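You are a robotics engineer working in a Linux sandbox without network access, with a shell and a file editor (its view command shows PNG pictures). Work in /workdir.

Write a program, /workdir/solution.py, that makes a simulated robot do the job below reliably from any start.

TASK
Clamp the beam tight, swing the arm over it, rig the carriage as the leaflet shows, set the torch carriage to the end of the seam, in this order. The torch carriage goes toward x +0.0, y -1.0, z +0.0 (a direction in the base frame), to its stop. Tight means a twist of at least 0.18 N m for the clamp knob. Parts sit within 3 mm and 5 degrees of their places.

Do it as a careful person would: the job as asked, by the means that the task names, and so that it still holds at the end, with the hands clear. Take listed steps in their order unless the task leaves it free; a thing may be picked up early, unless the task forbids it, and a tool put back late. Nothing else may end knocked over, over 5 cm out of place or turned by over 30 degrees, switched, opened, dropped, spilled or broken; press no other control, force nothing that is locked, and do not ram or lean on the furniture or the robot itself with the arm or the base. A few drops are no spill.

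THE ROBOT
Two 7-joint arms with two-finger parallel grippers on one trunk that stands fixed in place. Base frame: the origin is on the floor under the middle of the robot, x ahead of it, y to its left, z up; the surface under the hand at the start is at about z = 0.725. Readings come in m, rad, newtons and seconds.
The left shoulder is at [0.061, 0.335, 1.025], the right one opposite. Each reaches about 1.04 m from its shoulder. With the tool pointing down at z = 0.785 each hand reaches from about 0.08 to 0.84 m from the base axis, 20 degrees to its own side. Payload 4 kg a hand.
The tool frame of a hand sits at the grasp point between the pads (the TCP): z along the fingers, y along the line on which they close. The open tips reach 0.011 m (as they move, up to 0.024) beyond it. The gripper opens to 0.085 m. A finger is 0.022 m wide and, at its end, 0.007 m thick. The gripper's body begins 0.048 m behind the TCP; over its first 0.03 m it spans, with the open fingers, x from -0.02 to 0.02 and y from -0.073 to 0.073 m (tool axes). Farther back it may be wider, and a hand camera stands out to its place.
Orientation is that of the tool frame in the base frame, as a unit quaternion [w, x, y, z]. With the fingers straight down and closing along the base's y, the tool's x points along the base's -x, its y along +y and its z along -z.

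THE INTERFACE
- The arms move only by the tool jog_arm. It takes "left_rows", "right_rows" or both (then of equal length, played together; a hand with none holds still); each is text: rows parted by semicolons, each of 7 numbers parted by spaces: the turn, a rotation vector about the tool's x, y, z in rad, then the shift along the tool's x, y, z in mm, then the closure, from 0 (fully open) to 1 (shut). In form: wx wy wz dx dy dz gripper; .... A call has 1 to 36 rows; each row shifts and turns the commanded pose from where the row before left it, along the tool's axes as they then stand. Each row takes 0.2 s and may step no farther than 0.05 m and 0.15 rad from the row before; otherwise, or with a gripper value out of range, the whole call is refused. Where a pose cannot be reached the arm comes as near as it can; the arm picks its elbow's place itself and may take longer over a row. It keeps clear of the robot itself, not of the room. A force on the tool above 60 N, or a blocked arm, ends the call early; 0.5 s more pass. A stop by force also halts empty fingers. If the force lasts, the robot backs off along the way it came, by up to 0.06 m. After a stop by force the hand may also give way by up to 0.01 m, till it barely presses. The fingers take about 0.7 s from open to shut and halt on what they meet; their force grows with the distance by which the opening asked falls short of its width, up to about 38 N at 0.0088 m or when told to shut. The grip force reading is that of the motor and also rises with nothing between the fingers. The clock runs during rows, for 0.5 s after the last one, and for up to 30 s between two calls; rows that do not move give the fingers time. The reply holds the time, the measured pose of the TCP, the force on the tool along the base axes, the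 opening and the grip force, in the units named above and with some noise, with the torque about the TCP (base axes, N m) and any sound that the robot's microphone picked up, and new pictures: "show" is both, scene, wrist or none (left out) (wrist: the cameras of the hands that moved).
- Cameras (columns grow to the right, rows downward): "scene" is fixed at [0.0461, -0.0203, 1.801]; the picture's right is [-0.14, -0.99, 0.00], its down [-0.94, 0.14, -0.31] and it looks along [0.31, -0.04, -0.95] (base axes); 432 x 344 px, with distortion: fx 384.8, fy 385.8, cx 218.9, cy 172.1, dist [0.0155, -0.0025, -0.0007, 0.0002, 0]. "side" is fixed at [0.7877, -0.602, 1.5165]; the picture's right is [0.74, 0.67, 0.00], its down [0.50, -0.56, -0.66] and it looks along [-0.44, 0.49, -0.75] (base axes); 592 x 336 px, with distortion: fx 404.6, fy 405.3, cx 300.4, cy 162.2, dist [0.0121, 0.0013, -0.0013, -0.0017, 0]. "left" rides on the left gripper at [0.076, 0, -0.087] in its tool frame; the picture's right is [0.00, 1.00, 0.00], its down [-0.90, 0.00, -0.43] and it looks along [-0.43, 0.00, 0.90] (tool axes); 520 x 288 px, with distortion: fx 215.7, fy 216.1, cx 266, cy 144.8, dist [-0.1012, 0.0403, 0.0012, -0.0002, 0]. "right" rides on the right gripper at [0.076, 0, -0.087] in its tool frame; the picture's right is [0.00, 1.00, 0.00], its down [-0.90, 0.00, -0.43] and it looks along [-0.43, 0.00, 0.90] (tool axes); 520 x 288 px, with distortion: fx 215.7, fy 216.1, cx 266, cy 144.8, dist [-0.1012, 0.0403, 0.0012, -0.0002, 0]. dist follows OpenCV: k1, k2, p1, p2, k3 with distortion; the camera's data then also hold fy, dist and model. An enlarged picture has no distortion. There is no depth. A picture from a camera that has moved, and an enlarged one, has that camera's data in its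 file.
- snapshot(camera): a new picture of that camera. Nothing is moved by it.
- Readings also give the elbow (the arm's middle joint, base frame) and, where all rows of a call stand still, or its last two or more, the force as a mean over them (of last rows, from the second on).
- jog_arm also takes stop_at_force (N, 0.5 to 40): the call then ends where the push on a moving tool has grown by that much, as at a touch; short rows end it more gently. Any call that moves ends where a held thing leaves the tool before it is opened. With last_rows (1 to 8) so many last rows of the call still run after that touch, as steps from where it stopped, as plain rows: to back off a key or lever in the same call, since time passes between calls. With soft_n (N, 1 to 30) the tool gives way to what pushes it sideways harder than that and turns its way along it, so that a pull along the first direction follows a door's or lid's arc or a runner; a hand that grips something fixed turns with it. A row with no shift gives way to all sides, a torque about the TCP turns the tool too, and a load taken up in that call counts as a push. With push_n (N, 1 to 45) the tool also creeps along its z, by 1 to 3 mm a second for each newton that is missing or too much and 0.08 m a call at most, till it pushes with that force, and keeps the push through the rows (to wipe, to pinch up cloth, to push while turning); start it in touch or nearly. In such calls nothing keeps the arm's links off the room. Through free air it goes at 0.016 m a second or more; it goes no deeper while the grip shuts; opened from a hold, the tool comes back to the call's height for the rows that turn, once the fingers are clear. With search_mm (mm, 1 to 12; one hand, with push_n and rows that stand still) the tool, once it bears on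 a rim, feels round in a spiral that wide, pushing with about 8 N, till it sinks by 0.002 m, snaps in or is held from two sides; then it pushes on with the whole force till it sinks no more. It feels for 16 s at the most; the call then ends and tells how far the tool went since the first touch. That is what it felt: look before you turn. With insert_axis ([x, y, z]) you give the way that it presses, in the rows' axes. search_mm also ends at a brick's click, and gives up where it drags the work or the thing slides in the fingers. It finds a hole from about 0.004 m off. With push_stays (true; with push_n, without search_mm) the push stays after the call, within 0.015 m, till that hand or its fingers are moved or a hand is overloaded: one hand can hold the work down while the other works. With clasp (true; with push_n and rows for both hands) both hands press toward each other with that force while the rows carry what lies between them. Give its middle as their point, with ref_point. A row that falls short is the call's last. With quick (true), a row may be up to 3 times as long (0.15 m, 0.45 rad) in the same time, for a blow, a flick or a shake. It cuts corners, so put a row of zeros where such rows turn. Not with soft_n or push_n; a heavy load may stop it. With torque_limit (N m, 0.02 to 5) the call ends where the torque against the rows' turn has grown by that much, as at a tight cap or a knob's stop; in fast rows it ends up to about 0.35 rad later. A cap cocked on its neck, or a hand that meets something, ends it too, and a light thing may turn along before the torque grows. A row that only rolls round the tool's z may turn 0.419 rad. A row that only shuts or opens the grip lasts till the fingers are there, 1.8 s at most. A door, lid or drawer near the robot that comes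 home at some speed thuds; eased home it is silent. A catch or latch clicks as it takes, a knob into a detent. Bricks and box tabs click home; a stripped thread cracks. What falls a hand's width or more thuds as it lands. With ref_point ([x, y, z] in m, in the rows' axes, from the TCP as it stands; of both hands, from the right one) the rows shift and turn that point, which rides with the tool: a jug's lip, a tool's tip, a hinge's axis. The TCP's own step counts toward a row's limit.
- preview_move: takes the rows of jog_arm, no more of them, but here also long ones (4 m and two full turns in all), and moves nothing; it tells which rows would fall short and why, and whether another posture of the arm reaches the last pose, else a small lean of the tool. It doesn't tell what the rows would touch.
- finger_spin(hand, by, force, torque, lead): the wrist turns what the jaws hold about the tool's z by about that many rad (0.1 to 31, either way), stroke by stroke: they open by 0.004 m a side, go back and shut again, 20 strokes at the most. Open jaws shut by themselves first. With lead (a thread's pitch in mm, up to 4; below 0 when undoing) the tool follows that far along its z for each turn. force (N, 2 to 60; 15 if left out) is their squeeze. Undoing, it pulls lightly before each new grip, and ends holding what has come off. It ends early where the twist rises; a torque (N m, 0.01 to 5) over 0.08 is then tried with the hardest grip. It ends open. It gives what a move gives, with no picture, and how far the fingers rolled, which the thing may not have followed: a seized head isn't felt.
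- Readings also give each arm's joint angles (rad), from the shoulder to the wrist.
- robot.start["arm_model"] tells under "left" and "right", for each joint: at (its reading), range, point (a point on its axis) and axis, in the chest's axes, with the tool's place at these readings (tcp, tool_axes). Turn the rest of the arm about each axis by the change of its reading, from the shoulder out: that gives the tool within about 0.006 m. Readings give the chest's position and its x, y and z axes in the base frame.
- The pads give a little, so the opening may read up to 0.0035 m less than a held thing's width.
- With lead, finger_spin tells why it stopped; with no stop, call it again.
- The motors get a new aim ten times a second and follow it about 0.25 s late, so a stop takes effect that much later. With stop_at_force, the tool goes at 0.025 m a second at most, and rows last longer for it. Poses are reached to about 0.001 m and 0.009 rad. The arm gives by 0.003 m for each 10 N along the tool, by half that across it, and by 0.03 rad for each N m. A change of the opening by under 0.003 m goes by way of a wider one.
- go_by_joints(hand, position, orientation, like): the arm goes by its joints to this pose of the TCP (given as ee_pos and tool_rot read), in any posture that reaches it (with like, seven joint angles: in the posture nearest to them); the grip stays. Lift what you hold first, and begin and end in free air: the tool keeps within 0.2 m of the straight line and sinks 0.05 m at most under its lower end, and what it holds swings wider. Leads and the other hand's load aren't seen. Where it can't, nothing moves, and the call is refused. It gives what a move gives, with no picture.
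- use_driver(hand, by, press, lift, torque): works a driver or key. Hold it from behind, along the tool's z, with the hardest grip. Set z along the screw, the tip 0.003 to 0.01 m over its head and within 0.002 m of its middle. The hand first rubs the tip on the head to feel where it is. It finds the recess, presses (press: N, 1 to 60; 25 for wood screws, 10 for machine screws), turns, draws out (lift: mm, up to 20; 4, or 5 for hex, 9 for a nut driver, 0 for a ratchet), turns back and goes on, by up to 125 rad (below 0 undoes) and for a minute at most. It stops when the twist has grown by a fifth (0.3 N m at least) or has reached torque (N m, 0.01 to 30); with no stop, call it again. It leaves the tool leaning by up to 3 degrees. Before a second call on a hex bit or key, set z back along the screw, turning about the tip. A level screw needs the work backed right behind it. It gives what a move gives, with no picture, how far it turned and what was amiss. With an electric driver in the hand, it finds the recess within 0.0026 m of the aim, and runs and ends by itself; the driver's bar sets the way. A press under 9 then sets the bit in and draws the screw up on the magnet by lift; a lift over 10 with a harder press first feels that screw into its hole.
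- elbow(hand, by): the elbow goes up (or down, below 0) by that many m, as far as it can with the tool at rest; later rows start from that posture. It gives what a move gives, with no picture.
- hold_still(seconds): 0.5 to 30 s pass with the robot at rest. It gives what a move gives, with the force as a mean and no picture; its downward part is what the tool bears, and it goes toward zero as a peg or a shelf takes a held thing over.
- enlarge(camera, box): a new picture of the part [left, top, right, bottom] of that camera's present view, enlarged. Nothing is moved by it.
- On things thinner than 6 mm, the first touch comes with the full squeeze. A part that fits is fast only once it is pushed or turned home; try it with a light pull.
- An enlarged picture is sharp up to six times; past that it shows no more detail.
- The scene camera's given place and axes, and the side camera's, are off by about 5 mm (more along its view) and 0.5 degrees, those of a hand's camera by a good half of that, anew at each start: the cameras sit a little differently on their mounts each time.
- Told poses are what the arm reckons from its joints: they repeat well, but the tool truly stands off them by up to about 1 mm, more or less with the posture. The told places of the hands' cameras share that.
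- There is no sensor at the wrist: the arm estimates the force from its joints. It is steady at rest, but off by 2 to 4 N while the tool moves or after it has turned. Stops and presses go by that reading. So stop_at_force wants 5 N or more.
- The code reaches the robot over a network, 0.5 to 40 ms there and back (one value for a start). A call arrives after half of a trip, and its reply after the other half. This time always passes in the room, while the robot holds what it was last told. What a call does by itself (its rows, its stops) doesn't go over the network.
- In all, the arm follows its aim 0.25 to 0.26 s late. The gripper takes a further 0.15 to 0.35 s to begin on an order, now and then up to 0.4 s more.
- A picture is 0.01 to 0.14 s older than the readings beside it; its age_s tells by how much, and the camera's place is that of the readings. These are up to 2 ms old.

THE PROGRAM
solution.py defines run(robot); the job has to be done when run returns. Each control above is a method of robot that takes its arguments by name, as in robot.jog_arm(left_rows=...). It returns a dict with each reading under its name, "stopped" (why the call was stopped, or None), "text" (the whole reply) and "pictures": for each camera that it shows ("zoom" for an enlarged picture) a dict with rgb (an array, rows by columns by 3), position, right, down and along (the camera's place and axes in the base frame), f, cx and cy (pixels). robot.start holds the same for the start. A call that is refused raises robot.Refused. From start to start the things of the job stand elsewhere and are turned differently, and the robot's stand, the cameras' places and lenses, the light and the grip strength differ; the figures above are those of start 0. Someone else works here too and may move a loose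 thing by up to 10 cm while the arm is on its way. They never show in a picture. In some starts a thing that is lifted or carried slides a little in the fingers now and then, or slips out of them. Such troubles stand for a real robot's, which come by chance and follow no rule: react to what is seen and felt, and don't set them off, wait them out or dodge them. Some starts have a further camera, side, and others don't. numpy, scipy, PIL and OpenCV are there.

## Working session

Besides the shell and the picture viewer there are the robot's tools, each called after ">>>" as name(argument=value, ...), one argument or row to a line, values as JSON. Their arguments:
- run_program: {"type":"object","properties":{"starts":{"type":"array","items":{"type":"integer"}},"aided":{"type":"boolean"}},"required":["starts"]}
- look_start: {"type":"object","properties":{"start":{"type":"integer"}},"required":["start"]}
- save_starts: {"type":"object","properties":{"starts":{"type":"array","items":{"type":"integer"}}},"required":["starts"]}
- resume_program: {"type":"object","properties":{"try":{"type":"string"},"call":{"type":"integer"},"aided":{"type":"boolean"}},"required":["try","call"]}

Start 0 reads:
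time_s: 0.0
left_ee_pos: [0.5395, 0.0641, 1.069]
left_tool_rot: [0.001, -0.001, 1.0, -0.001]
left_contact_force: [0.0, 0.0, 0.0]
left_torque: [0.0, 0.0, 0.0]
left_grip_width: 0.0853
left_grip_force: 0.1
left_joint angles: [0.276, 0.637, -0.51, 0.958, 0.293, 1.607, 2.454]
left_elbow: [0.2999, 0.268, 1.365]
right_ee_pos: [0.4334, -0.3287, 1.0888]
right_tool_rot: [0.001, 0.0, 1.0, 0.0]
right_contact_force: [0.0, 0.0, 0.0]
right_torque: [0.0, 0.0, 0.0]
right_grip_width: 0.0853
right_grip_force: 0.1
right_joint angles: [2.107, -0.606, 1.428, 1.59, 0.602, 1.635, 2.478]
right_elbow: [0.1889, -0.5259, 1.3738]
chest position: [0.0002, -0.0001, 1.0246]
chest axes: [[1.0, 0.0004, 0.0], [-0.0004, 1.0, 0.0], [0.0, 0.0, 1.0]]
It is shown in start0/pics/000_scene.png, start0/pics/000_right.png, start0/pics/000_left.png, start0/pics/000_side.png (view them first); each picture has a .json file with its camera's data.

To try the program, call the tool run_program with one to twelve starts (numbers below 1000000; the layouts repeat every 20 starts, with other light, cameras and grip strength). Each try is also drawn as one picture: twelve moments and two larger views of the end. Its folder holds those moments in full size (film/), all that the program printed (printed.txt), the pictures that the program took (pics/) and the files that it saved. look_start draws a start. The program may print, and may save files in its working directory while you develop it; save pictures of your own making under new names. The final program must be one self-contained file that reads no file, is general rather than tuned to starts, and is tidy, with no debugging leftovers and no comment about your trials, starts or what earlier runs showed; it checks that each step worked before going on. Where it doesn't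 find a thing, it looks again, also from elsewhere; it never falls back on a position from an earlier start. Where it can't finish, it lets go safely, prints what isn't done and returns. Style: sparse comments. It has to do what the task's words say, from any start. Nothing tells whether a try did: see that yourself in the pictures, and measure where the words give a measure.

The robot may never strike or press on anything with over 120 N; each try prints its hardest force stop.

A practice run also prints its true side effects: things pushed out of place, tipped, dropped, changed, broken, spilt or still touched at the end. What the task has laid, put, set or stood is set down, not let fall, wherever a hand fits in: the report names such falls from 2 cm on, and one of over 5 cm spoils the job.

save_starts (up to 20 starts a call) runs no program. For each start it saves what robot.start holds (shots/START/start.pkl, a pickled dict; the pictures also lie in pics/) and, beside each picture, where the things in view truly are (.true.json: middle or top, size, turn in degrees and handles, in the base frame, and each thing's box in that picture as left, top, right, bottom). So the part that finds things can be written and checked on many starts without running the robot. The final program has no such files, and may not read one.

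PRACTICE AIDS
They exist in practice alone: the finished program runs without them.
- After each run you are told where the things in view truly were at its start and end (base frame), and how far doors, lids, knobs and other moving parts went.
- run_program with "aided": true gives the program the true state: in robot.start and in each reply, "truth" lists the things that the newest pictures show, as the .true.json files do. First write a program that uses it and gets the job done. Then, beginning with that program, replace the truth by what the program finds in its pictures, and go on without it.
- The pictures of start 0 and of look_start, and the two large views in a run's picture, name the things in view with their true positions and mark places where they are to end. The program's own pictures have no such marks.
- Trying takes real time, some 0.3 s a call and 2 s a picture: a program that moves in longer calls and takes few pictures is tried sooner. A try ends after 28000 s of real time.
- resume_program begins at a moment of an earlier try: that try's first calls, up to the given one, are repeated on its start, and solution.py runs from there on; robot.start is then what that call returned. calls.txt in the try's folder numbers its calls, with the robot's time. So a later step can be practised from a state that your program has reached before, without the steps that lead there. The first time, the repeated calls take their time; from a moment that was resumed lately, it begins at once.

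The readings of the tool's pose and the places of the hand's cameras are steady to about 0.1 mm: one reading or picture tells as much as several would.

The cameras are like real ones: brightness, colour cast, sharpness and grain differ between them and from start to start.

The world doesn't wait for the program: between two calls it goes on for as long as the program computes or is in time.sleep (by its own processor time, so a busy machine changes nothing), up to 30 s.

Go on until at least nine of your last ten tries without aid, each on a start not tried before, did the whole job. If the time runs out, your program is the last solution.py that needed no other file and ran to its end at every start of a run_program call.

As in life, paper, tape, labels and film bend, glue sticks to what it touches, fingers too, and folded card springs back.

```bash
cd /workdir; ls -laR . | head -50; cat start0/pics/*.json; nproc; free -g; python3 -c "import cv2, numpy, scipy; print(cv2.__version__, numpy.__version__, scipy.__version__)"; pip list 2>/dev/null
```

```text
.:
total 16
drwxr-xr-x  4 agent agent 4096 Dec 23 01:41 .
drwxr-xr-x 22 root  root  4096 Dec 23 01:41 ..
drwxr-xr-x  2 agent agent 4096 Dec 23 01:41 pics
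drwxr-xr-x  3 agent agent 4096 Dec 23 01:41 start0

./pics:
total 8
drwxr-xr-x 2 agent agent 4096 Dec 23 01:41 .
drwxr-xr-x 4 agent agent 4096 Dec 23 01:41 ..

./start0:
total 12
drwxr-xr-x 3 agent agent 4096 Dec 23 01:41 .
drwxr-xr-x 4 agent agent 4096 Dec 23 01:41 ..
drwxr-xr-x 2 agent agent 4096 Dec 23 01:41 pics

./start0/pics:
total 980
drwxr-xr-x 2 agent agent   4096 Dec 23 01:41 .
drwxr-xr-x 3 agent agent   4096 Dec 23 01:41 ..
-rw-r--r-- 1 agent agent    276 Jan  1  1970 000_left.json
-rw-r--r-- 1 agent agent 197390 Jan  1  1970 000_left.png
-rw-r--r-- 1 agent agent    275 Jan  1  1970 000_right.json
-rw-r--r-- 1 agent agent 245808 Jan  1  1970 000_right.png
-rw-r--r-- 1 agent agent    278 Jan  1  1970 000_scene.json
-rw-r--r-- 1 agent agent 222841 Jan  1  1970 000_scene.png
-rw-r--r-- 1 agent agent    274 Jan  1  1970 000_side.json
-rw-r--r-- 1 agent agent 302071 Jan  1  1970 000_side.png
{"position": [0.4625, 0.0638, 1.1559], "right": [-0.0015, 1.0, -0.0025], "down": [0.9029, 0.0024, 0.4299], "along": [0.4299, -0.0017, -0.9029], "f": 215.7, "cx": 266.0, "cy": 144.8, "fy": 216.1, "dist": [-0.1012, 0.0403, 0.0012, -0.0002, 0], "model": "radial", "age_s": 0.018}{"position": [0.3579, -0.3285, 1.1758], "right": [0.001, 1.0, -0.0005], "down": [0.9026, -0.0007, 0.4304], "along": [0.4304, -0.001, -0.9026], "f": 215.7, "cx": 266.0, "cy": 144.8, "fy": 216.1, "dist": [-0.1012, 0.0403, 0.0012, -0.0002, 0], "model": "radial", "age_s": 0.037}{"position": [0.0461, -0.0203, 1.801], "right": [-0.1427, -0.9898, 0.0], "down": [-0.9412, 0.1357, -0.3095], "along": [0.3064, -0.0442, -0.9509], "f": 384.8, "cx": 218.9, "cy": 172.1, "fy": 385.8, "dist": [0.0155, -0.0025, -0.0007, 0.0002, 0], "model": "radial", "age_s": 0.043}{"position": [0.7877, -0.602, 1.5165], "right": [0.7405, 0.6721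, 0.0], "down": [0.5047, -0.556, -0.6604], "along": [-0.4438, 0.489, -0.7509], "f": 404.6, "cx": 300.4, "cy": 162.2, "fy": 405.3, "dist": [0.0121, 0.0013, -0.0013, -0.0017, 0], "model": "radial", "age_s": 0.041}2
               total        used        free      shared  buff/cache   available
Mem:               3           0           3           0           0           3
Swap:              0           0           0
4.12.0 2.3.5 1.16.1
```

View /workdir/start0/pics/000_scene.png

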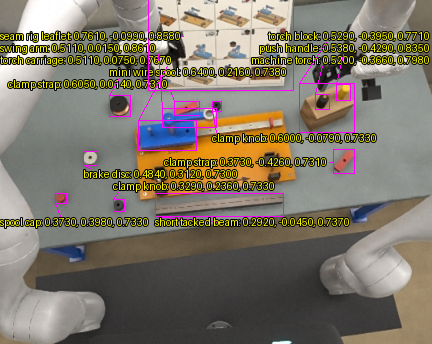

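View /workdir/start0/pics/000_right.png

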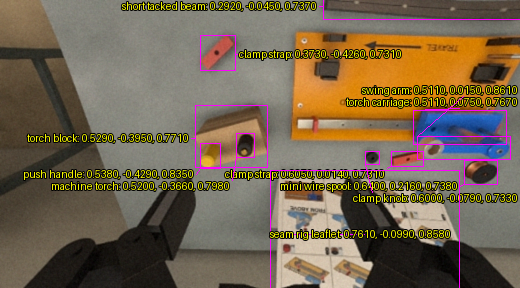

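View /workdir/start0/pics/000_left.png

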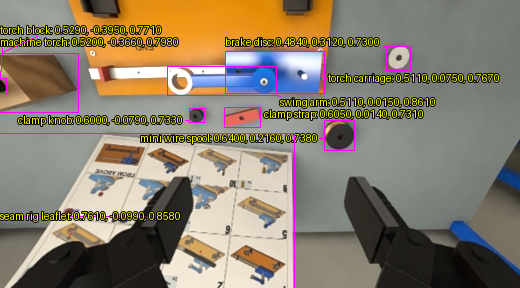

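View /workdir/start0/pics/000_side.png

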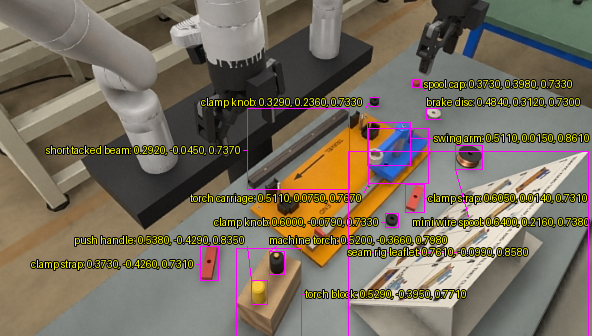

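>>> save_starts(
  starts=[0,1,2,3,4,5,6,7,8,9,10,11,12,13,14,15,16,17,18,19],
)

```text
shots/0: start.pkl, pics/000_scene.true.json, pics/000_right.true.json, pics/000_left.true.json, pics/000_side.true.json
shots/1: start.pkl, pics/000_scene.true.json, pics/000_right.true.json, pics/000_left.true.json, pics/000_side.true.json
shots/2: start.pkl, pics/000_scene.true.json, pics/000_right.true.json, pics/000_left.true.json, pics/000_side.true.json
shots/3: start.pkl, pics/000_scene.true.json, pics/000_right.true.json, pics/000_left.true.json, pics/000_side.true.json
shots/4: start.pkl, pics/000_scene.true.json, pics/000_right.true.json, pics/000_left.true.json, pics/000_side.true.json
shots/5: start.pkl, pics/000_scene.true.json, pics/000_right.true.json, pics/000_left.true.json, pics/000_side.true.json
shots/6: start.pkl, pics/000_scene.true.json, pics/000_right.true.json, pics/000_left.true.json, pics/000_side.true.json
shots/7: start.pkl, pics/000_scene.true.json, pics/000_right.true.json, pics/000_left.true.json, pics/000_side.true.json
shots/8: start.pkl, pics/000_scene.true.json, pics/000_right.true.json, pics/000_left.true.json, pics/000_side.true.json
shots/9: start.pkl, pics/000_scene.true.json, pics/000_right.true.json, pics/000_left.true.json, pics/000_side.true.json
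shots/10: start.pkl, pics/000_scene.true.json, pics/000_right.true.json, pics/000_left.true.json, pics/000_side.true.json
shots/11: start.pkl, pics/000_scene.true.json, pics/000_right.true.json, pics/000_left.true.json, pics/000_side.true.json
shots/12: start.pkl, pics/000_scene.true.json, pics/000_right.true.json, pics/000_left.true.json, pics/000_side.true.json
shots/13: start.pkl, pics/000_scene.true.json, pics/000_right.true.json, pics/000_left.true.json, pics/000_side.true.json
shots/14: start.pkl, pics/000_scene.true.json, pics/000_right.true.json, pics/000_left.true.json, pics/000_side.true.json
shots/15: start.pkl, pics/000_scene.true.json, pics/000_right.true.json, pics/000_left.true.json, pics/000_side.true.json
shots/16: start.pkl, pics/000_scene.true.json, pics/000_right.true.json, pics/000_left.true.json, pics/000_side.true.json
shots/17: start.pkl, pics/000_scene.true.json, pics/000_right.true.json, pics/000_left.true.json, pics/000_side.true.json
shots/18: start.pkl, pics/000_scene.true.json, pics/000_right.true.json, pics/000_left.true.json, pics/000_side.true.json
shots/19: start.pkl, pics/000_scene.true.json, pics/000_right.true.json, pics/000_left.true.json, pics/000_side.true.json
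```

>>> look_start(
  start=1,
)

```text
time_s: 0.0
left_ee_pos: [0.439, 0.1354, 1.1068]
left_tool_rot: [0.0, 0.0, 1.0, 0.0]
left_contact_force: [0.0, 0.0, 0.0]
left_torque: [0.0, 0.0, 0.0]
left_grip_width: 0.0853
left_grip_force: 0.1
left_joint angles: [0.164, 0.302, -0.438, 1.333, 0.127, 1.534, 2.552]
left_elbow: [0.182, 0.3159, 1.427]
right_ee_pos: [0.4896, -0.2366, 1.0521]
right_tool_rot: [0.001, 0.0, 1.0, 0.0]
right_contact_force: [0.0, 0.0, 0.0]
right_torque: [0.0, 0.0, 0.0]
right_grip_width: 0.0853
right_grip_force: 0.0
right_joint angles: [-0.475, 0.552, -1.161, 1.431, 0.504, 1.482, 2.47]
right_elbow: [0.247, -0.4371, 1.3863]
chest position: [-0.0002, 0.0, 1.0249]
chest axes: [[1.0, 0.0004, 0.0], [-0.0004, 1.0, 0.0], [0.0, 0.0, 1.0]]
pictures: runs/002_start1/pics/000_scene.png, runs/002_start1/pics/000_right.png, runs/002_start1/pics/000_left.png, runs/002_start1/pics/000_side.png
```

```bash
cd /workdir; cat shots/0/pics/000_scene.true.json; echo; ls -R shots/0; python3 -c "
import pickle
d=pickle.load(open('shots/0/start.pkl','rb'))
for k,v in d.items():
    if k=='pictures':
        for c,p in v.items(): print(c,{a:(b if a!='rgb' else b.shape) for a,b in p.items()})
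    else: print(k,v)
"
```

```text
{"time_s": 0.0, "things": [{"name": "short tacked beam", "centre": [0.292, -0.045, 0.737], "size": [0.36, 0.025, 0.025], "yaw": -92.0, "tilt": 0, "foot_top_z": [0.725, 0.75], "box": [155, 193, 283, 216]}, {"name": "clamp strap", "centre": [0.605, 0.014, 0.731], "size": [0.022, 0.072, 0.012], "yaw": 14.0, "tilt": 0, "foot_top_z": [0.725, 0.737], "box": [174, 101, 199, 115]}, {"name": "clamp strap", "centre": [0.373, -0.426, 0.731], "size": [0.022, 0.072, 0.012], "yaw": -139.0, "tilt": 0, "foot_top_z": [0.725, 0.737], "box": [333, 149, 354, 173]}, {"name": "brake disc", "centre": [0.484, 0.312, 0.73], "size": [0.04, 0.04, 0.01], "yaw": 109.0, "tilt": 0, "foot_top_z": [0.725, 0.735], "box": [83, 151, 97, 165]}, {"name": "mini wire spool", "centre": [0.64, 0.216, 0.738], "size": [0.058, 0.058, 0.026], "yaw": -35.0, "tilt": 0, "foot_top_z": [0.725, 0.751], "box": [109, 95, 130, 116]}, {"name": "clamp knob", "centre": [0.329, 0.236, 0.733], "size": [0.028, 0.028, 0.017], "yaw": 147.0, "tilt": 0, "foot_top_z": [0.725, 0.742], "box": [113, 199, 124, 211]}, {"name": "clamp knob", "centre": [0.6, -0.079, 0.733], "size": [0.028, 0.028, 0.017], "yaw": 110.0, "tilt": 0, "foot_top_z": [0.725, 0.742], "box": [212, 101, 221, 111]}, {"name": "machine torch", "centre": [0.52, -0.366, 0.798], "size": [0.027, 0.027, 0.136], "yaw": -74.0, "tilt": 0, "foot_top_z": [0.73, 0.866], "box": [315, 94, 329, 109]}, {"name": "push handle", "centre": [0.538, -0.429, 0.835], "size": [0.024, 0.024, 0.065], "yaw": -74.0, "tilt": 0, "foot_top_z": [0.803, 0.868], "box": [336, 84, 350, 100]}, {"name": "spool cap", "centre": [0.373, 0.398, 0.733], "size": [0.024, 0.024, 0.016], "yaw": -149.0, "tilt": 0, "foot_top_z": [0.725, 0.741], "box": [55, 193, 66, 203]}, {"name": "torch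 carriage", "centre": [0.511, 0.075, 0.767], "moves": "slides", "axis": [0.0, -1.0, 0.0], "now": 0.0, "shut_open": [0.0, 0.22], "box": [138, 120, 196, 150]}, {"name": "swing arm", "centre": [0.511, 0.015, 0.861], "handles": [[0.511, 0.0, 0.861]], "moves": "turns", "axis": [0.0, 0.0, -1.0], "pivot": [0.511, 0.06, 0.85], "now": 0.0, "shut_open": [0.0, 90.0], "box": [162, 108, 216, 127]}, {"name": "torch block", "centre": [0.529, -0.395, 0.771], "size": [0.12, 0.07, 0.093], "yaw": -74.0, "tilt": 0, "foot_top_z": [0.725, 0.818], "box": [299, 83, 354, 132]}, {"name": "seam rig leaflet", "centre": [0.761, -0.099, 0.858], "size": [0.42, 0.193, 0.265], "yaw": -96.0, "tilt": 0, "foot_top_z": [0.725, 0.99], "box": [148, -3, 293, 90]}]}
shots/0:
pics
start.pkl

shots/0/pics:
000_left.json
000_left.png
000_left.true.json
000_right.json
000_right.png
000_right.true.json
000_scene.json
000_scene.png
000_scene.true.json
000_side.json
000_side.png
000_side.true.json
stopped None
text time_s: 0.0
left_ee_pos: [0.5395, 0.0641, 1.069]
left_tool_rot: [0.001, -0.001, 1.0, -0.001]
left_contact_force: [0.0, 0.0, 0.0]
left_torque: [0.0, 0.0, 0.0]
left_grip_width: 0.0853
left_grip_force: 0.1
left_joint angles: [0.276, 0.637, -0.51, 0.958, 0.293, 1.607, 2.454]
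left_elbow: [0.2999, 0.268, 1.365]
right_ee_pos: [0.4334, -0.3287, 1.0888]
right_tool_rot: [0.001, 0.0, 1.0, 0.0]
right_contact_force: [0.0, 0.0, 0.0]
right_torque: [0.0, 0.0, 0.0]
right_grip_width: 0.0853
right_grip_force: 0.1
right_joint angles: [2.107, -0.606, 1.428, 1.59, 0.602, 1.635, 2.478]
right_elbow: [0.1889, -0.5259, 1.3738]
chest position: [0.0002, -0.0001, 1.0246]
chest axes: [[1.0, 0.0004, 0.0], [-0.0004, 1.0, 0.0], [0.0, 0.0, 1.0]]
time_s 0.0
left_ee_pos [0.5395, 0.0641, 1.069]
left_tool_rot [0.001, -0.001, 1.0, -0.001]
left_contact_force [0.0, 0.0, 0.0]
left_torque [0.0, 0.0, 0.0]
left_grip_width 0.0853
left_grip_force 0.1
left_joint angles [0.276, 0.637, -0.51, 0.958, 0.293, 1.607, 2.454]
left_elbow [0.2999, 0.268, 1.365]
right_ee_pos [0.4334, -0.3287, 1.0888]
right_tool_rot [0.001, 0.0, 1.0, 0.0]
right_contact_force [0.0, 0.0, 0.0]
right_torque [0.0, 0.0, 0.0]
right_grip_width 0.0853
right_grip_force 0.1
right_joint angles [2.107, -0.606, 1.428, 1.59, 0.602, 1.635, 2.478]
right_elbow [0.1889, -0.5259, 1.3738]
chest position [0.0002, -0.0001, 1.0246]
chest axes [[1.0, 0.0004, 0.0], [-0.0004, 1.0, 0.0], [0.0, 0.0, 1.0]]
scene {'position': array([ 0.0461, -0.0203,  1.801 ]), 'right': array([-0.1427, -0.9898,  0.    ]), 'down': array([-0.9412,  0.1357, -0.3095]), 'along': array([ 0.3064, -0.0442, -0.9509]), 'f': 384.8, 'cx': 218.9, 'cy': 172.1, 'fy': 385.8, 'dist': array([ 0.0155, -0.0025, -0.0007,  0.0002,  0.    ]), 'model': 'radial', 'age_s': 0.043, 'rgb': (344, 432, 3)}
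right {'position': array([ 0.3579, -0.3285,  1.1758]), 'right': array([ 1.e-03,  1.e+00, -5.e-04]), 'down': array([ 9.026e-01, -7.000e-04,  4.304e-01]), 'along': array([ 0.4304, -0.001 , -0.9026]), 'f': 215.7, 'cx': 266.0, 'cy': 144.8, 'fy': 216.1, 'dist': array([-0.1012,  0.0403,  0.0012, -0.0002,  0.    ]), 'model': 'radial', 'age_s': 0.037, 'rgb': (288, 520, 3)}
left {'position': array([0.4625, 0.0638, 1.1559]), 'right': array([-0.0015,  1.    , -0.0025]), 'down': array([0.9029, 0.0024, 0.4299]), 'along': array([ 0.4299, -0.0017, -0.9029]), 'f': 215.7, 'cx': 266.0, 'cy': 144.8, 'fy': 216.1, 'dist': array([-0.1012,  0.0403,  0.0012, -0.0002,  0.    ]), 'model': 'radial', 'age_s': 0.018, 'rgb': (288, 520, 3)}
side {'position': array([ 0.7877, -0.602 ,  1.5165]), 'right': array([0.7405, 0.6721, 0.    ]), 'down': array([ 0.5047, -0.556 , -0.6604]), 'along': array([-0.4438,  0.489 , -0.7509]), 'f': 404.6, 'cx': 300.4, 'cy': 162.2, 'fy': 405.3, 'dist': array([ 0.0121,  0.0013, -0.0013, -0.0017,  0.    ]), 'model': 'radial', 'age_s': 0.041, 'rgb': (336, 592, 3)}
arm_model {'left': {'at': [0.27611, 0.63705, -0.50876, 0.95766, 0.29409, 1.60692, 2.45393], 'range': [[-3.05433, 3.05433], [-2.19911, 2.19911], [-3.05433, 3.05433], [0.03491, 2.53073], [-3.05433, 3.05433], [-2.04204, 2.04204], [-3.05433, 3.05433]], 'point': [[0.06, 0.33, -0.1284], [0.0615, 0.3352, 0.0], [0.1836, 0.3072, 0.1691], [0.3001, 0.2684, 0.3401], [0.4573, 0.1317, 0.3498], [0.5391, 0.0645, 0.3538], [0.5392, 0.0642, 0.1863]], 'axis': [[0.0, 0.0, -1.0], [0.2727, 0.9621, 0.0], [0.5723, -0.1622, 0.8038], [0.6149, 0.7335, -0.2898], [0.7731, -0.6332, 0.0377], [0.6336, 0.7736, -0.0002], [0.0012, -0.0012, -1.0]], 'slides': [False, False, False, False, False, False, False], 'tcp': [0.5394, 0.064, 0.0443], 'tool_axes':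 [[-1.0, -0.0015, -0.0012], [-0.0015, 1.0, -0.0012], [0.0012, -0.0012, -1.0]]}, 'right': {'at': [2.10609, -0.6065, 1.42855, 1.58912, 0.60179, 1.63485, 2.47767], 'range': [[-3.05433, 3.05433], [-2.19911, 2.19911], [-3.05433, 3.05433], [0.03491, 2.53073], [-3.05433, 3.05433], [-2.04204, 2.04204], [-3.05433, 3.05433]], 'point': [[0.06, -0.33, -0.1284], [0.0646, -0.3273, 0.0], [0.1313, -0.4271, 0.1729], [0.189, -0.5263, 0.3493], [0.3495, -0.3943, 0.3666], [0.4327, -0.3291, 0.3736], [0.433, -0.3289, 0.2061]], 'axis': [[0.0, 0.0, 1.0], [-0.8601, -0.5101, 0.0], [-0.2908, 0.4902, -0.8217], [-0.5369, 0.6272, 0.5642], [-0.7865, -0.6141, -0.0658], [-0.6154, 0.7882, -0.0008], [-0.002, -0.0005, 1.0]], 'slides': [False, False, False, False, False, False, False], 'tcp': [0.4332, -0.3288, 0.0641], 'tool_axes': [[-1.0, 0.0011, -0.002], [0.0011, 1.0, 0.0005], [0.002, 0.0005, -1.0]]}}
```

```bash
cd /workdir; python3 -c "
import pickle, numpy as np, cv2
ims=[]
for s in range(20):
    d=pickle.load(open(f'shots/{s}/start.pkl','rb'))
    print(s,[(c,p['rgb'].shape[:2],round(p['f'])) for c,p in d['pictures'].items()], np.round(d['pictures']['scene']['position'],2), d['left_ee_pos'], d['right_ee_pos'])
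    ims.append(cv2.resize(d['pictures']['scene']['rgb'][:,:,::-1],(432,344)))
g=np.vstack([np.hstack(ims[i*4:i*4+4]) for i in range(5)])
cv2.imwrite('pics/scenes.png',g)
"
```

```text
0 [('scene', (344, 432), 385), ('right', (288, 520), 216), ('left', (288, 520), 216), ('side', (336, 592), 405)] [ 0.05 -0.02  1.8 ] [0.5395, 0.0641, 1.069] [0.4334, -0.3287, 1.0888]
1 [('scene', (344, 432), 375), ('right', (288, 520), 216), ('left', (288, 520), 216), ('side', (336, 592), 324)] [0.17 0.04 1.86] [0.439, 0.1354, 1.1068] [0.4896, -0.2366, 1.0521]
2 [('scene', (344, 432), 306), ('right', (288, 520), 216), ('left', (288, 520), 216), ('side', (336, 592), 461)] [0.2  0.22 1.78] [0.4539, 0.2995, 1.0258] [0.5237, -0.1435, 1.022]
3 [('scene', (344, 432), 436), ('right', (288, 520), 216), ('left', (288, 520), 216), ('side', (336, 592), 373)] [-0.02 -0.    1.77] [0.452, 0.0844, 1.0582] [0.4761, -0.375, 1.0759]
4 [('scene', (344, 432), 458), ('right', (288, 520), 216), ('left', (288, 520), 216), ('side', (336, 592), 461)] [0.7  0.3  2.17] [0.4855, 0.2444, 1.0168] [0.4284, -0.1666, 1.0859]
5 [('scene', (344, 432), 458), ('right', (288, 520), 216), ('left', (288, 520), 216), ('side', (336, 592), 416)] [ 0.09 -0.46  2.18] [0.4536, 0.076, 1.0505] [0.4859, -0.3954, 1.0608]
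6 [('scene', (344, 432), 396), ('right', (288, 520), 216), ('left', (288, 520), 216), ('side', (336, 592), 332)] [ 0.05 -0.08  1.76] [0.45, 0.0938, 1.0942] [0.4428, -0.3151, 1.1041]
7 [('scene', (344, 432), 458), ('right', (288, 520), 216), ('left', (288, 520), 216), ('side', (336, 592), 362)] [-0.   -0.2   2.18] [0.4408, 0.1308, 1.1105] [0.5546, -0.4206, 1.0101]
8 [('scene', (344, 432), 304), ('right', (288, 520), 216), ('left', (288, 520), 216), ('side', (336, 592), 461)] [0.33 0.33 1.87] [0.4432, 0.1222, 1.0997] [0.4797, -0.2558, 1.0152]
9 [('scene', (344, 432), 383), ('right', (288, 520), 216), ('left', (288, 520), 216), ('side', (336, 592), 293)] [-0.02 -0.16  1.8 ] [0.484, 0.2465, 1.0692] [0.4297, -0.1655, 1.1055]
10 [('scene', (344, 432), 458), ('right', (288, 520), 216), ('left', (288, 520), 216), ('side', (336, 592), 368)] [0.8  0.2  2.25] [0.5258, 0.1368, 1.0286] [0.4085, -0.2113, 1.0935]
11 [('scene', (344, 432), 340), ('right', (288, 520), 216), ('left', (288, 520), 216), ('side', (336, 592), 385)] [0.04 0.22 1.82] [0.4614, 0.2879, 1.0358] [0.4293, -0.1649, 1.0667]
12 [('scene', (344, 432), 362), ('right', (288, 520), 216), ('left', (288, 520), 216), ('side', (336, 592), 446)] [0.19 0.2  1.85] [0.3736, 0.044, 1.0292] [0.4141, -0.352, 1.1047]
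13 [('scene', (344, 432), 458), ('right', (288, 520), 216), ('left', (288, 520), 216), ('side', (336, 592), 285)] [-0.   -0.24  2.15] [0.4472, 0.1064, 1.061] [0.4972, -0.3625, 1.0877]
14 [('scene', (344, 432), 308), ('right', (288, 520), 216), ('left', (288, 520), 216), ('side', (336, 592), 415)] [0.59 0.2  1.82] [0.4541, 0.073, 1.1054] [0.3874, -0.2483, 1.1103]
15 [('scene', (344, 432), 372), ('right', (288, 520), 216), ('left', (288, 520), 216), ('side', (336, 592), 378)] [ 0.15 -0.12  1.84] [0.4276, 0.1684, 1.076] [0.4937, -0.228, 1.0664]
16 [('scene', (344, 432), 354), ('right', (288, 520), 216), ('left', (288, 520), 216), ('side', (336, 592), 349)] [0.04 0.11 1.81] [0.5376, 0.0794, 1.0027] [0.4389, -0.3204, 1.1088]
17 [('scene', (344, 432), 328), ('right', (288, 520), 216), ('left', (288, 520), 216), ('side', (336, 592), 461)] [0.6  0.17 1.97] [0.5196, 0.1581, 1.0284] [0.4207, -0.1861, 1.0928]
18 [('scene', (344, 432), 358), ('right', (288, 520), 216), ('left', (288, 520), 216), ('side', (336, 592), 281)] [0.19 0.32 1.84] [0.486, 0.3968, 1.0292] [0.5187, -0.1625, 1.004]
19 [('scene', (344, 432), 286), ('right', (288, 520), 216), ('left', (288, 520), 216), ('side', (336, 592), 336)] [0.34 0.42 1.83] [0.4555, 0.2966, 1.0383] [0.5202, -0.1559, 1.0022]
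```

View /workdir/pics/scenes.png

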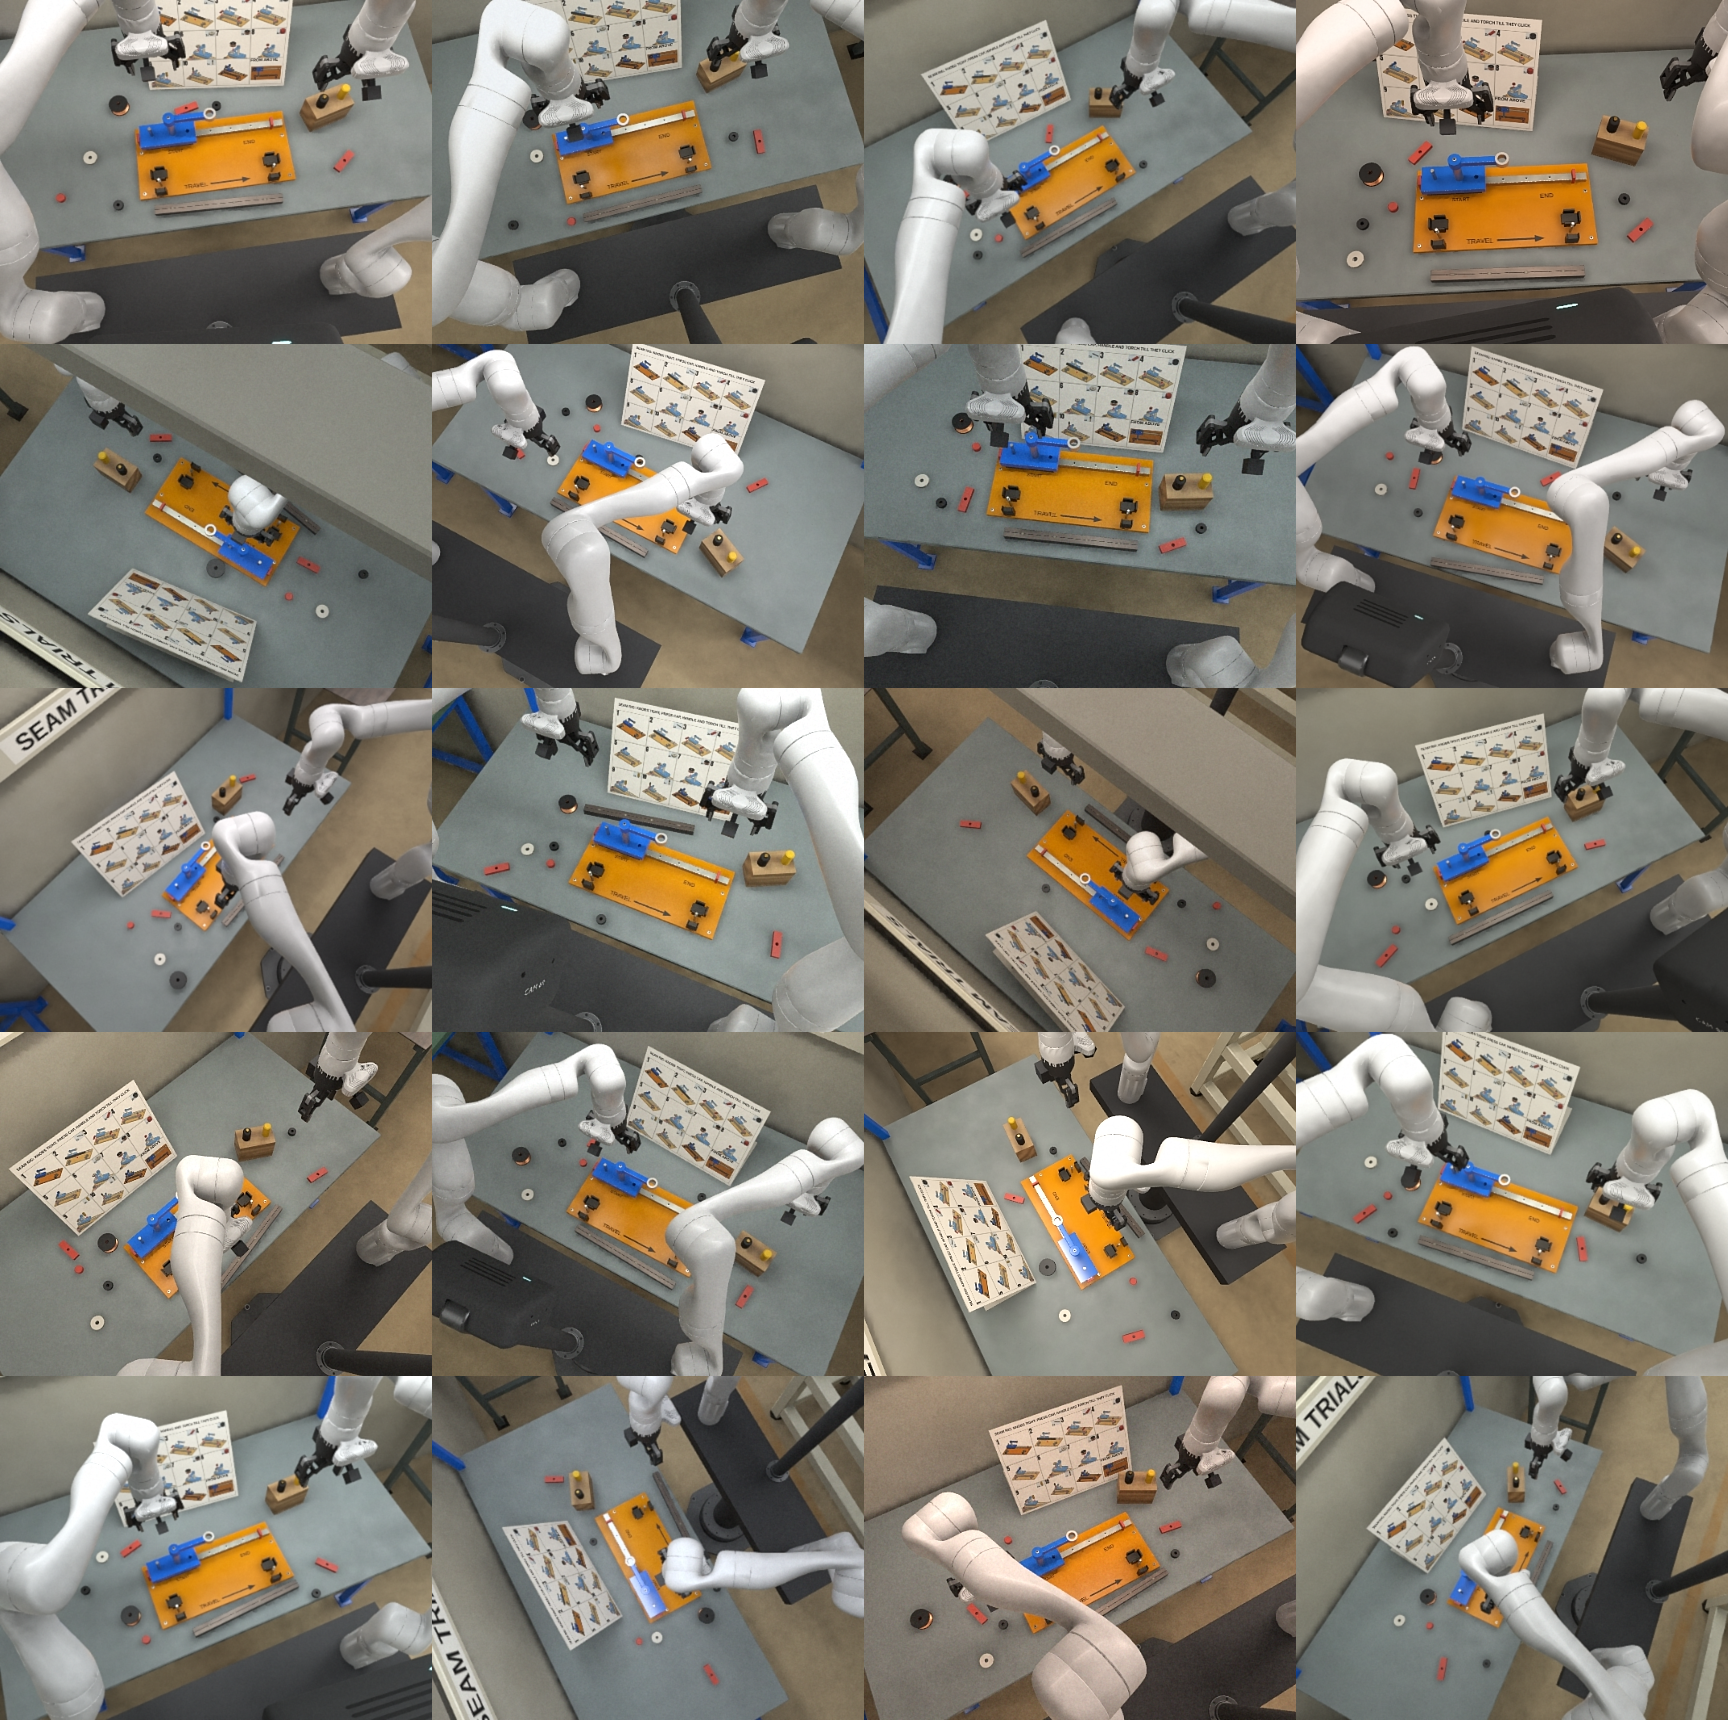

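```bash
cd /workdir; cat > truths.py <<'E'
import json,glob
def truth(s):
    out={}
    for f in sorted(glob.glob(f'/workdir/shots/{s}/pics/*.true.json')):
        for t in json.load(open(f))['things']:
            out[(t['name'],tuple(t['centre']))]=t
    return list(out.values())
if __name__=='__main__':
    names=['torch carriage','swing arm','short tacked beam','clamp strap','clamp knob','brake disc','mini wire spool','spool cap','machine torch','push handle','torch block','seam rig leaflet']
    for n in names:
        print(n)
        o=[]
        for s in range(20):
            T=[t for t in truth(s) if t['name']==n]
            o.append(f'{s}:'+' '.join('(%.3f %.3f %.3f|%s)'%(*t['centre'],t.get('yaw',t.get('axis'))) for t in T))
        print('  '.join(o))
    print({t['name'] for s in range(20) for t in truth(s)})
    print({(t['name'],tuple(t.get('size',[]))) for s in range(20) for t in truth(s)})
E
python3 truths.py
```

```text
torch carriage
0:(0.511 0.075 0.767|[0.0, -1.0, 0.0])  1:(0.461 0.175 0.767|[0.0, -1.0, 0.0])  2:(0.561 0.225 0.767|[0.0, -1.0, 0.0])  3:(0.461 0.125 0.767|[0.0, -1.0, 0.0])  4:(0.511 0.275 0.767|[0.0, -1.0, 0.0])  5:(0.611 -0.025 0.767|[0.0, -1.0, 0.0])  6:(0.561 0.125 0.767|[0.0, -1.0, 0.0])  7:(0.461 0.075 0.767|[0.0, -1.0, 0.0])  8:(0.661 0.125 0.767|[0.0, -1.0, 0.0])  9:(0.461 0.125 0.767|[0.0, -1.0, 0.0])  10:(0.561 0.125 0.767|[0.0, -1.0, 0.0])  11:(0.511 0.175 0.767|[0.0, -1.0, 0.0])  12:(0.561 0.125 0.767|[0.0, -1.0, 0.0])  13:(0.461 0.125 0.767|[0.0, -1.0, 0.0])  14:(0.561 0.125 0.767|[0.0, -1.0, 0.0])  15:(0.511 0.175 0.767|[0.0, -1.0, 0.0])  16:(0.511 0.075 0.767|[0.0, -1.0, 0.0])  17:(0.611 0.175 0.767|[0.0, -1.0, 0.0])  18:(0.561 0.275 0.767|[0.0, -1.0, 0.0])  19:(0.611 0.275 0.767|[0.0, -1.0, 0.0])
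swing arm
0:(0.511 0.015 0.861|[0.0, 0.0, -1.0])  1:(0.461 0.115 0.861|[0.0, 0.0, -1.0])  2:(0.561 0.165 0.861|[0.0, 0.0, -1.0])  3:(0.461 0.065 0.861|[0.0, 0.0, -1.0])  4:(0.511 0.215 0.861|[0.0, 0.0, -1.0])  5:(0.611 -0.085 0.861|[0.0, 0.0, -1.0])  6:(0.561 0.065 0.861|[0.0, 0.0, -1.0])  7:(0.461 0.015 0.861|[0.0, 0.0, -1.0])  8:(0.661 0.065 0.861|[0.0, 0.0, -1.0])  9:(0.461 0.065 0.861|[0.0, 0.0, -1.0])  10:(0.561 0.065 0.861|[0.0, 0.0, -1.0])  11:(0.511 0.115 0.861|[0.0, 0.0, -1.0])  12:(0.561 0.065 0.861|[0.0, 0.0, -1.0])  13:(0.461 0.065 0.861|[0.0, 0.0, -1.0])  14:(0.561 0.065 0.861|[0.0, 0.0, -1.0])  15:(0.511 0.115 0.861|[0.0, 0.0, -1.0])  16:(0.511 0.015 0.861|[0.0, 0.0, -1.0])  17:(0.611 0.115 0.861|[0.0, 0.0, -1.0])  18:(0.561 0.215 0.861|[0.0, 0.0, -1.0])  19:(0.611 0.215 0.861|[0.0, 0.0, -1.0])
short tacked beam
0:(0.292 -0.045 0.737|-92.0)  1:(0.234 0.053 0.737|-90.0)  2:(0.345 0.177 0.737|-92.0)  3:(0.222 -0.002 0.737|-91.0)  4:(0.290 0.253 0.737|-100.0)  5:(0.396 -0.110 0.737|-92.0)  6:(0.341 -0.016 0.737|-89.0)  7:(0.228 -0.030 0.737|-82.0)  8:(0.440 -0.018 0.737|-92.0)  9:(0.565 0.115 0.737|99.0)  10:(0.337 0.001 0.737|-90.0)  11:(0.294 0.134 0.737|-91.0)  12:(0.328 -0.051 0.737|99.0)  13:(0.247 -0.016 0.737|-93.0)  14:(0.344 -0.005 0.737|-84.0)  15:(0.295 0.064 0.737|-87.0)  16:(0.298 -0.089 0.737|-87.0)  17:(0.376 -0.041 0.737|87.0)  18:(0.351 0.101 0.737|94.0)  19:(0.389 0.161 0.737|-89.0)
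clamp strap
0:(0.605 0.014 0.731|14.0) (0.373 -0.426 0.731|-139.0)  1:(0.463 0.488 0.731|82.0) (0.331 -0.338 0.731|85.0)  2:(0.625 0.454 0.731|-159.0) (0.683 0.063 0.731|54.0)  3:(0.561 0.220 0.731|-131.0) (0.317 -0.335 0.731|37.0)  4:(0.427 0.455 0.731|3.0) (0.314 -0.169 0.731|-148.0)  5:(0.507 0.280 0.731|155.0) (0.776 -0.509 0.731|-126.0)  6:(0.425 0.291 0.731|82.0) (0.358 -0.291 0.731|26.0)  7:(0.456 0.303 0.731|-82.0) (0.591 -0.138 0.731|-135.0)  8:(0.657 0.279 0.731|-57.0) (0.771 -0.421 0.731|-32.0)  9:(0.246 0.446 0.731|37.0) (0.341 -0.394 0.731|-82.0)  10:(0.582 0.319 0.731|-163.0) (0.645 -0.452 0.731|-146.0)  11:(0.345 0.507 0.731|-155.0) (0.384 -0.272 0.731|168.0)  12:(0.719 0.354 0.731|-84.0) (0.345 -0.411 0.731|-11.0)  13:(0.558 0.272 0.731|80.0) (0.315 -0.400 0.731|-96.0)  14:(0.531 0.439 0.731|-105.0) (0.654 -0.181 0.731|43.0)  15:(0.303 0.441 0.731|60.0) (0.433 -0.225 0.731|116.0)  16:(0.637 0.187 0.731|-162.0) (0.330 -0.392 0.731|-50.0)  17:(0.547 0.538 0.731|-177.0) (0.722 -0.386 0.731|-117.0)  18:(0.521 0.500 0.731|109.0) (0.487 -0.179 0.731|172.0)  19:(0.557 0.582 0.731|19.0) (0.452 -0.282 0.731|-127.0)
clamp knob
0:(0.329 0.236 0.733|147.0) (0.600 -0.079 0.733|110.0)  1:(0.264 0.443 0.733|42.0) (0.364 -0.265 0.733|-26.0)  2:(0.425 0.480 0.733|-107.0) (0.398 -0.164 0.733|-8.0)  3:(0.364 0.353 0.733|136.0) (0.399 -0.307 0.733|161.0)  4:(0.364 0.615 0.733|-4.0) (0.379 -0.139 0.733|-10.0)  5:(0.711 0.205 0.733|100.0) (0.673 -0.111 0.733|-75.0)  6:(0.405 0.355 0.733|-42.0) (0.414 -0.366 0.733|152.0)  7:(0.345 0.248 0.733|166.0) (0.594 -0.364 0.733|159.0)  8:(0.575 0.275 0.733|-118.0) (0.747 -0.167 0.733|-21.0)  9:(0.378 0.321 0.733|14.0) (0.221 0.086 0.733|-155.0)  10:(0.397 0.284 0.733|174.0) (0.648 -0.098 0.733|176.0)  11:(0.556 0.370 0.733|112.0) (0.585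 0.051 0.733|-76.0)  12:(0.543 0.332 0.733|147.0) (0.518 -0.472 0.733|-113.0)  13:(0.492 0.367 0.733|94.0) (0.540 -0.142 0.733|45.0)  14:(0.374 0.452 0.733|10.0) (0.439 -0.272 0.733|-119.0)  15:(0.278 0.331 0.733|-107.0) (0.466 -0.400 0.733|-97.0)  16:(0.548 0.361 0.733|-129.0) (0.257 -0.311 0.733|11.0)  17:(0.375 0.279 0.733|100.0) (0.700 -0.096 0.733|-102.0)  18:(0.453 0.443 0.733|-70.0) (0.400 -0.139 0.733|110.0)  19:(0.421 0.502 0.733|61.0) (0.430 -0.178 0.733|-140.0)
brake disc
0:(0.484 0.312 0.730|109.0)  1:(0.452 0.334 0.730|68.0)  2:(0.488 0.456 0.730|77.0)  3:(0.277 0.362 0.730|-103.0)  4:(0.529 0.560 0.730|106.0)  5:(0.531 0.148 0.730|150.0)  6:(0.466 0.426 0.730|-80.0)  7:(0.386 0.395 0.730|66.0)  8:(0.550 0.400 0.730|45.0)  9:(0.339 0.393 0.730|114.0)  10:(0.439 0.442 0.730|73.0)  11:(0.436 0.325 0.730|25.0)  12:(0.480 0.420 0.730|127.0)  13:(0.277 0.367 0.730|156.0)  14:(0.695 0.267 0.730|168.0)  15:(0.465 0.504 0.730|-162.0)  16:(0.643 0.283 0.730|170.0)  17:(0.657 0.330 0.730|-40.0)  18:(0.381 0.527 0.730|-89.0)  19:(0.784 0.505 0.730|154.0)
mini wire spool
0:(0.640 0.216 0.738|-35.0)  1:(0.564 0.320 0.738|157.0)  2:(0.697 0.446 0.738|178.0)  3:(0.499 0.344 0.738|-59.0)  4:(0.588 0.213 0.738|166.0)  5:(0.786 0.133 0.738|37.0)  6:(0.662 0.349 0.738|42.0)  7:(0.553 0.269 0.738|-112.0)  8:(0.452 0.411 0.738|-78.0)  9:(0.532 0.351 0.738|-8.0)  10:(0.541 0.487 0.738|-21.0)  11:(0.597 0.457 0.738|-95.0)  12:(0.648 0.250 0.738|-166.0)  13:(0.383 0.460 0.738|114.0)  14:(0.668 0.099 0.738|93.0)  15:(0.449 0.351 0.738|-155.0)  16:(0.413 0.251 0.738|-77.0)  17:(0.459 0.347 0.738|-78.0)  18:(0.582 0.653 0.738|-116.0)  19:(0.730 0.384 0.738|74.0)
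spool cap
0:(0.373 0.398 0.733|-149.0)  1:(0.233 0.273 0.733|-98.0)  2:(0.438 0.398 0.733|58.0)  3:(0.407 0.282 0.733|136.0)  4:(0.543 0.451 0.733|-85.0)  5:(0.707 0.076 0.733|73.0)  6:(0.590 0.294 0.733|19.0)  7:(0.508 0.412 0.733|172.0)  8:(0.717 0.380 0.733|-161.0)  9:(0.322 0.304 0.733|-175.0)  10:(0.327 0.378 0.733|32.0)  11:(0.407 0.456 0.733|171.0)  12:(0.645 0.367 0.733|-9.0)  13:(0.462 0.266 0.733|115.0)  14:(0.437 0.290 0.733|133.0)  15:(0.381 0.400 0.733|-102.0)  16:(0.326 0.230 0.733|-119.0)  17:(0.721 0.311 0.733|-117.0)  18:(0.697 0.320 0.733|133.0)  19:(0.672 0.474 0.733|83.0)
machine torch
0:(0.520 -0.366 0.798|-74.0)  1:(0.560 -0.243 0.798|-76.0)  2:(0.679 -0.144 0.798|-122.0)  3:(0.560 -0.282 0.798|-111.0)  4:(0.488 -0.181 0.798|-92.0)  5:(0.507 -0.472 0.798|-116.0)  6:(0.495 -0.279 0.798|-82.0)  7:(0.420 -0.383 0.798|-113.0)  8:(0.769 -0.235 0.798|-91.0)  9:(0.521 -0.281 0.798|-65.0)  10:(0.435 -0.322 0.798|-97.0)  11:(0.534 -0.279 0.798|-91.0)  12:(0.582 -0.299 0.798|-122.0)  13:(0.437 -0.328 0.798|-98.0)  14:(0.532 -0.323 0.798|-95.0)  15:(0.568 -0.233 0.798|-96.0)  16:(0.606 -0.348 0.798|-87.0)  17:(0.658 -0.248 0.798|-111.0)  18:(0.666 -0.110 0.798|-118.0)  19:(0.610 -0.158 0.798|-64.0)
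push handle
0:(0.538 -0.429 0.835|-74.0)  1:(0.576 -0.306 0.835|-76.0)  2:(0.644 -0.199 0.835|-122.0)  3:(0.537 -0.343 0.835|-111.0)  4:(0.486 -0.246 0.835|-92.0)  5:(0.479 -0.530 0.835|-116.0)  6:(0.504 -0.344 0.835|-82.0)  7:(0.394 -0.443 0.835|-113.0)  8:(0.768 -0.300 0.835|-91.0)  9:(0.548 -0.340 0.835|-65.0)  10:(0.427 -0.386 0.835|-97.0)  11:(0.533 -0.344 0.835|-91.0)  12:(0.548 -0.354 0.835|-122.0)  13:(0.428 -0.392 0.835|-98.0)  14:(0.526 -0.388 0.835|-95.0)  15:(0.561 -0.298 0.835|-96.0)  16:(0.610 -0.413 0.835|-87.0)  17:(0.634 -0.309 0.835|-111.0)  18:(0.635 -0.168 0.835|-118.0)  19:(0.639 -0.216 0.835|-64.0)
torch block
0:(0.529 -0.395 0.771|-74.0)  1:(0.568 -0.272 0.771|-76.0)  2:(0.663 -0.170 0.771|-122.0)  3:(0.549 -0.310 0.771|-111.0)  4:(0.487 -0.211 0.771|-92.0)  5:(0.494 -0.499 0.771|-116.0)  6:(0.499 -0.309 0.771|-82.0)  7:(0.408 -0.410 0.771|-113.0)  8:(0.768 -0.265 0.771|-91.0)  9:(0.533 -0.308 0.771|-65.0)  10:(0.431 -0.351 0.771|-97.0)  11:(0.533 -0.309 0.771|-91.0)  12:(0.566 -0.324 0.771|-122.0)  13:(0.433 -0.358 0.771|-98.0)  14:(0.529 -0.353 0.771|-95.0)  15:(0.565 -0.263 0.771|-96.0)  16:(0.608 -0.378 0.771|-87.0)  17:(0.647 -0.276 0.771|-111.0)  18:(0.652 -0.137 0.771|-118.0)  19:(0.623 -0.185 0.771|-64.0)
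seam rig leaflet
0:(0.761 -0.099 0.858|-96.0)  1:(0.731 0.034 0.858|-94.0)  2:  3:(0.743 0.106 0.858|-99.0)  4:(0.786 0.211 0.858|-81.0)  5:  6:(0.732 -0.042 0.858|-90.0)  7:  8:  9:(0.745 0.057 0.858|-84.0)  10:(0.847 0.123 0.858|-97.0)  11:(0.752 -0.036 0.858|-98.0)  12:  13:(0.735 -0.005 0.858|-94.0)  14:  15:  16:(0.806 -0.033 0.858|-94.0)  17:(0.838 -0.003 0.858|-87.0)  18:(0.841 0.026 0.858|-94.0)  19:(0.853 0.084 0.858|-97.0)
{'clamp strap', 'clamp knob', 'torch carriage', 'brake disc', 'seam rig leaflet', 'mini wire spool', 'spool cap', 'machine torch', 'torch block', 'push handle', 'short tacked beam', 'swing arm'}
{('torch carriage', ()), ('mini wire spool', (0.058, 0.058, 0.026)), ('clamp strap', (0.022, 0.072, 0.012)), ('torch block', (0.12, 0.07, 0.093)), ('seam rig leaflet', (0.42, 0.193, 0.265)), ('push handle', (0.024, 0.024, 0.065)), ('brake disc', (0.04, 0.04, 0.01)), ('swing arm', ()), ('clamp knob', (0.028, 0.028, 0.017)), ('short tacked beam', (0.36, 0.025, 0.025)), ('machine torch', (0.027, 0.027, 0.136)), ('spool cap', (0.024, 0.024, 0.016))}
```

```bash
cd /workdir; cat > base.py <<'E'
import numpy as np, cv2, pickle
from scipy.spatial.transform import Rotation as Rot

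def down(yaw=0.0, pitch=0.0):
    return (Rot.from_euler('z', yaw) * Rot.from_euler('y', np.pi + pitch)).as_matrix()

class Arm:
    def __init__(s, robot, side, st):
        s.r, s.side, s.st = robot, side, st
        s.g = 0.0
    @property
    def p(s): return np.array(s.st['last'][s.side + '_ee_pos'])
    @property
    def R(s):
        w, x, y, z = s.st['last'][s.side + '_tool_rot']
        return Rot.from_quat([x, y, z, w]).as_matrix()
    def go(s, p, R=None, step=0.04, g=None, **kw):
        if g is not None: s.g = g
        p0, R0 = s.p, s.R
        R = R0 if R is None else R
        rv = Rot.from_matrix(R0.T @ R).as_rotvec()
        n = int(max(1, np.ceil(np.linalg.norm(p - p0) / step), np.ceil(np.linalg.norm(rv) / 0.14)))
        rows = []
        for i in range(n):
            Ri = R0 @ Rot.from_rotvec(rv * i / n).as_matrix()
            d = Ri.T @ (np.array(p) - p0) / n * 1000
            rows.append(' '.join('%.5f' % v for v in [*(rv / n), *d, s.g]))
        for i in range(0, n, 36):
            s.st['last'] = s.r.jog_arm(**{s.side + '_rows': ';'.join(rows[i:i + 36])}, **kw)
        print(s.side, 'go', np.round(p, 4), 'err', np.round((s.p - p) * 1000, 1), np.round(Rot.from_matrix(R.T @ s.R).as_rotvec(), 4), s.st['last']['stopped'])
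        return s.st['last']
E
cat base.py > solution.py; cat >> solution.py <<'E'

def run(robot):
    st = {'last': robot.start}
    L, Rr = Arm(robot, 'left', st), Arm(robot, 'right', st)
    r = L.go(np.array([0.45, 0.45, 1.1]), down())
    print(r['text'])
    print(r.keys())
    r = Rr.go(np.array([0.56, -0.04, 1.12]), down(0, -0.35))
    print(r['text'])
    out = []
    r = robot.snapshot(camera='right'); print(r['text'], r.keys())
    r = robot.enlarge(camera='right', box=[130, 0, 400, 200]); print(r['text'], {k: (v if k != 'rgb' else v.shape) for k, v in r['pictures']['zoom'].items()})
    r = Rr.go(np.array([0.45, -0.45, 1.12]), down(0, 0))
    r = robot.snapshot(camera='scene')
    for box in ([130, 0, 330, 120], [130, 0, 230, 60], [230, 0, 330, 60], [130, 50, 230, 110], [230, 50, 330, 110]):
        r = robot.enlarge(camera='scene', box=box); print(r['text'], {k: (v if k != 'rgb' else v.shape) for k, v in r['pictures']['zoom'].items()})
E
```

```text
(no output)
```

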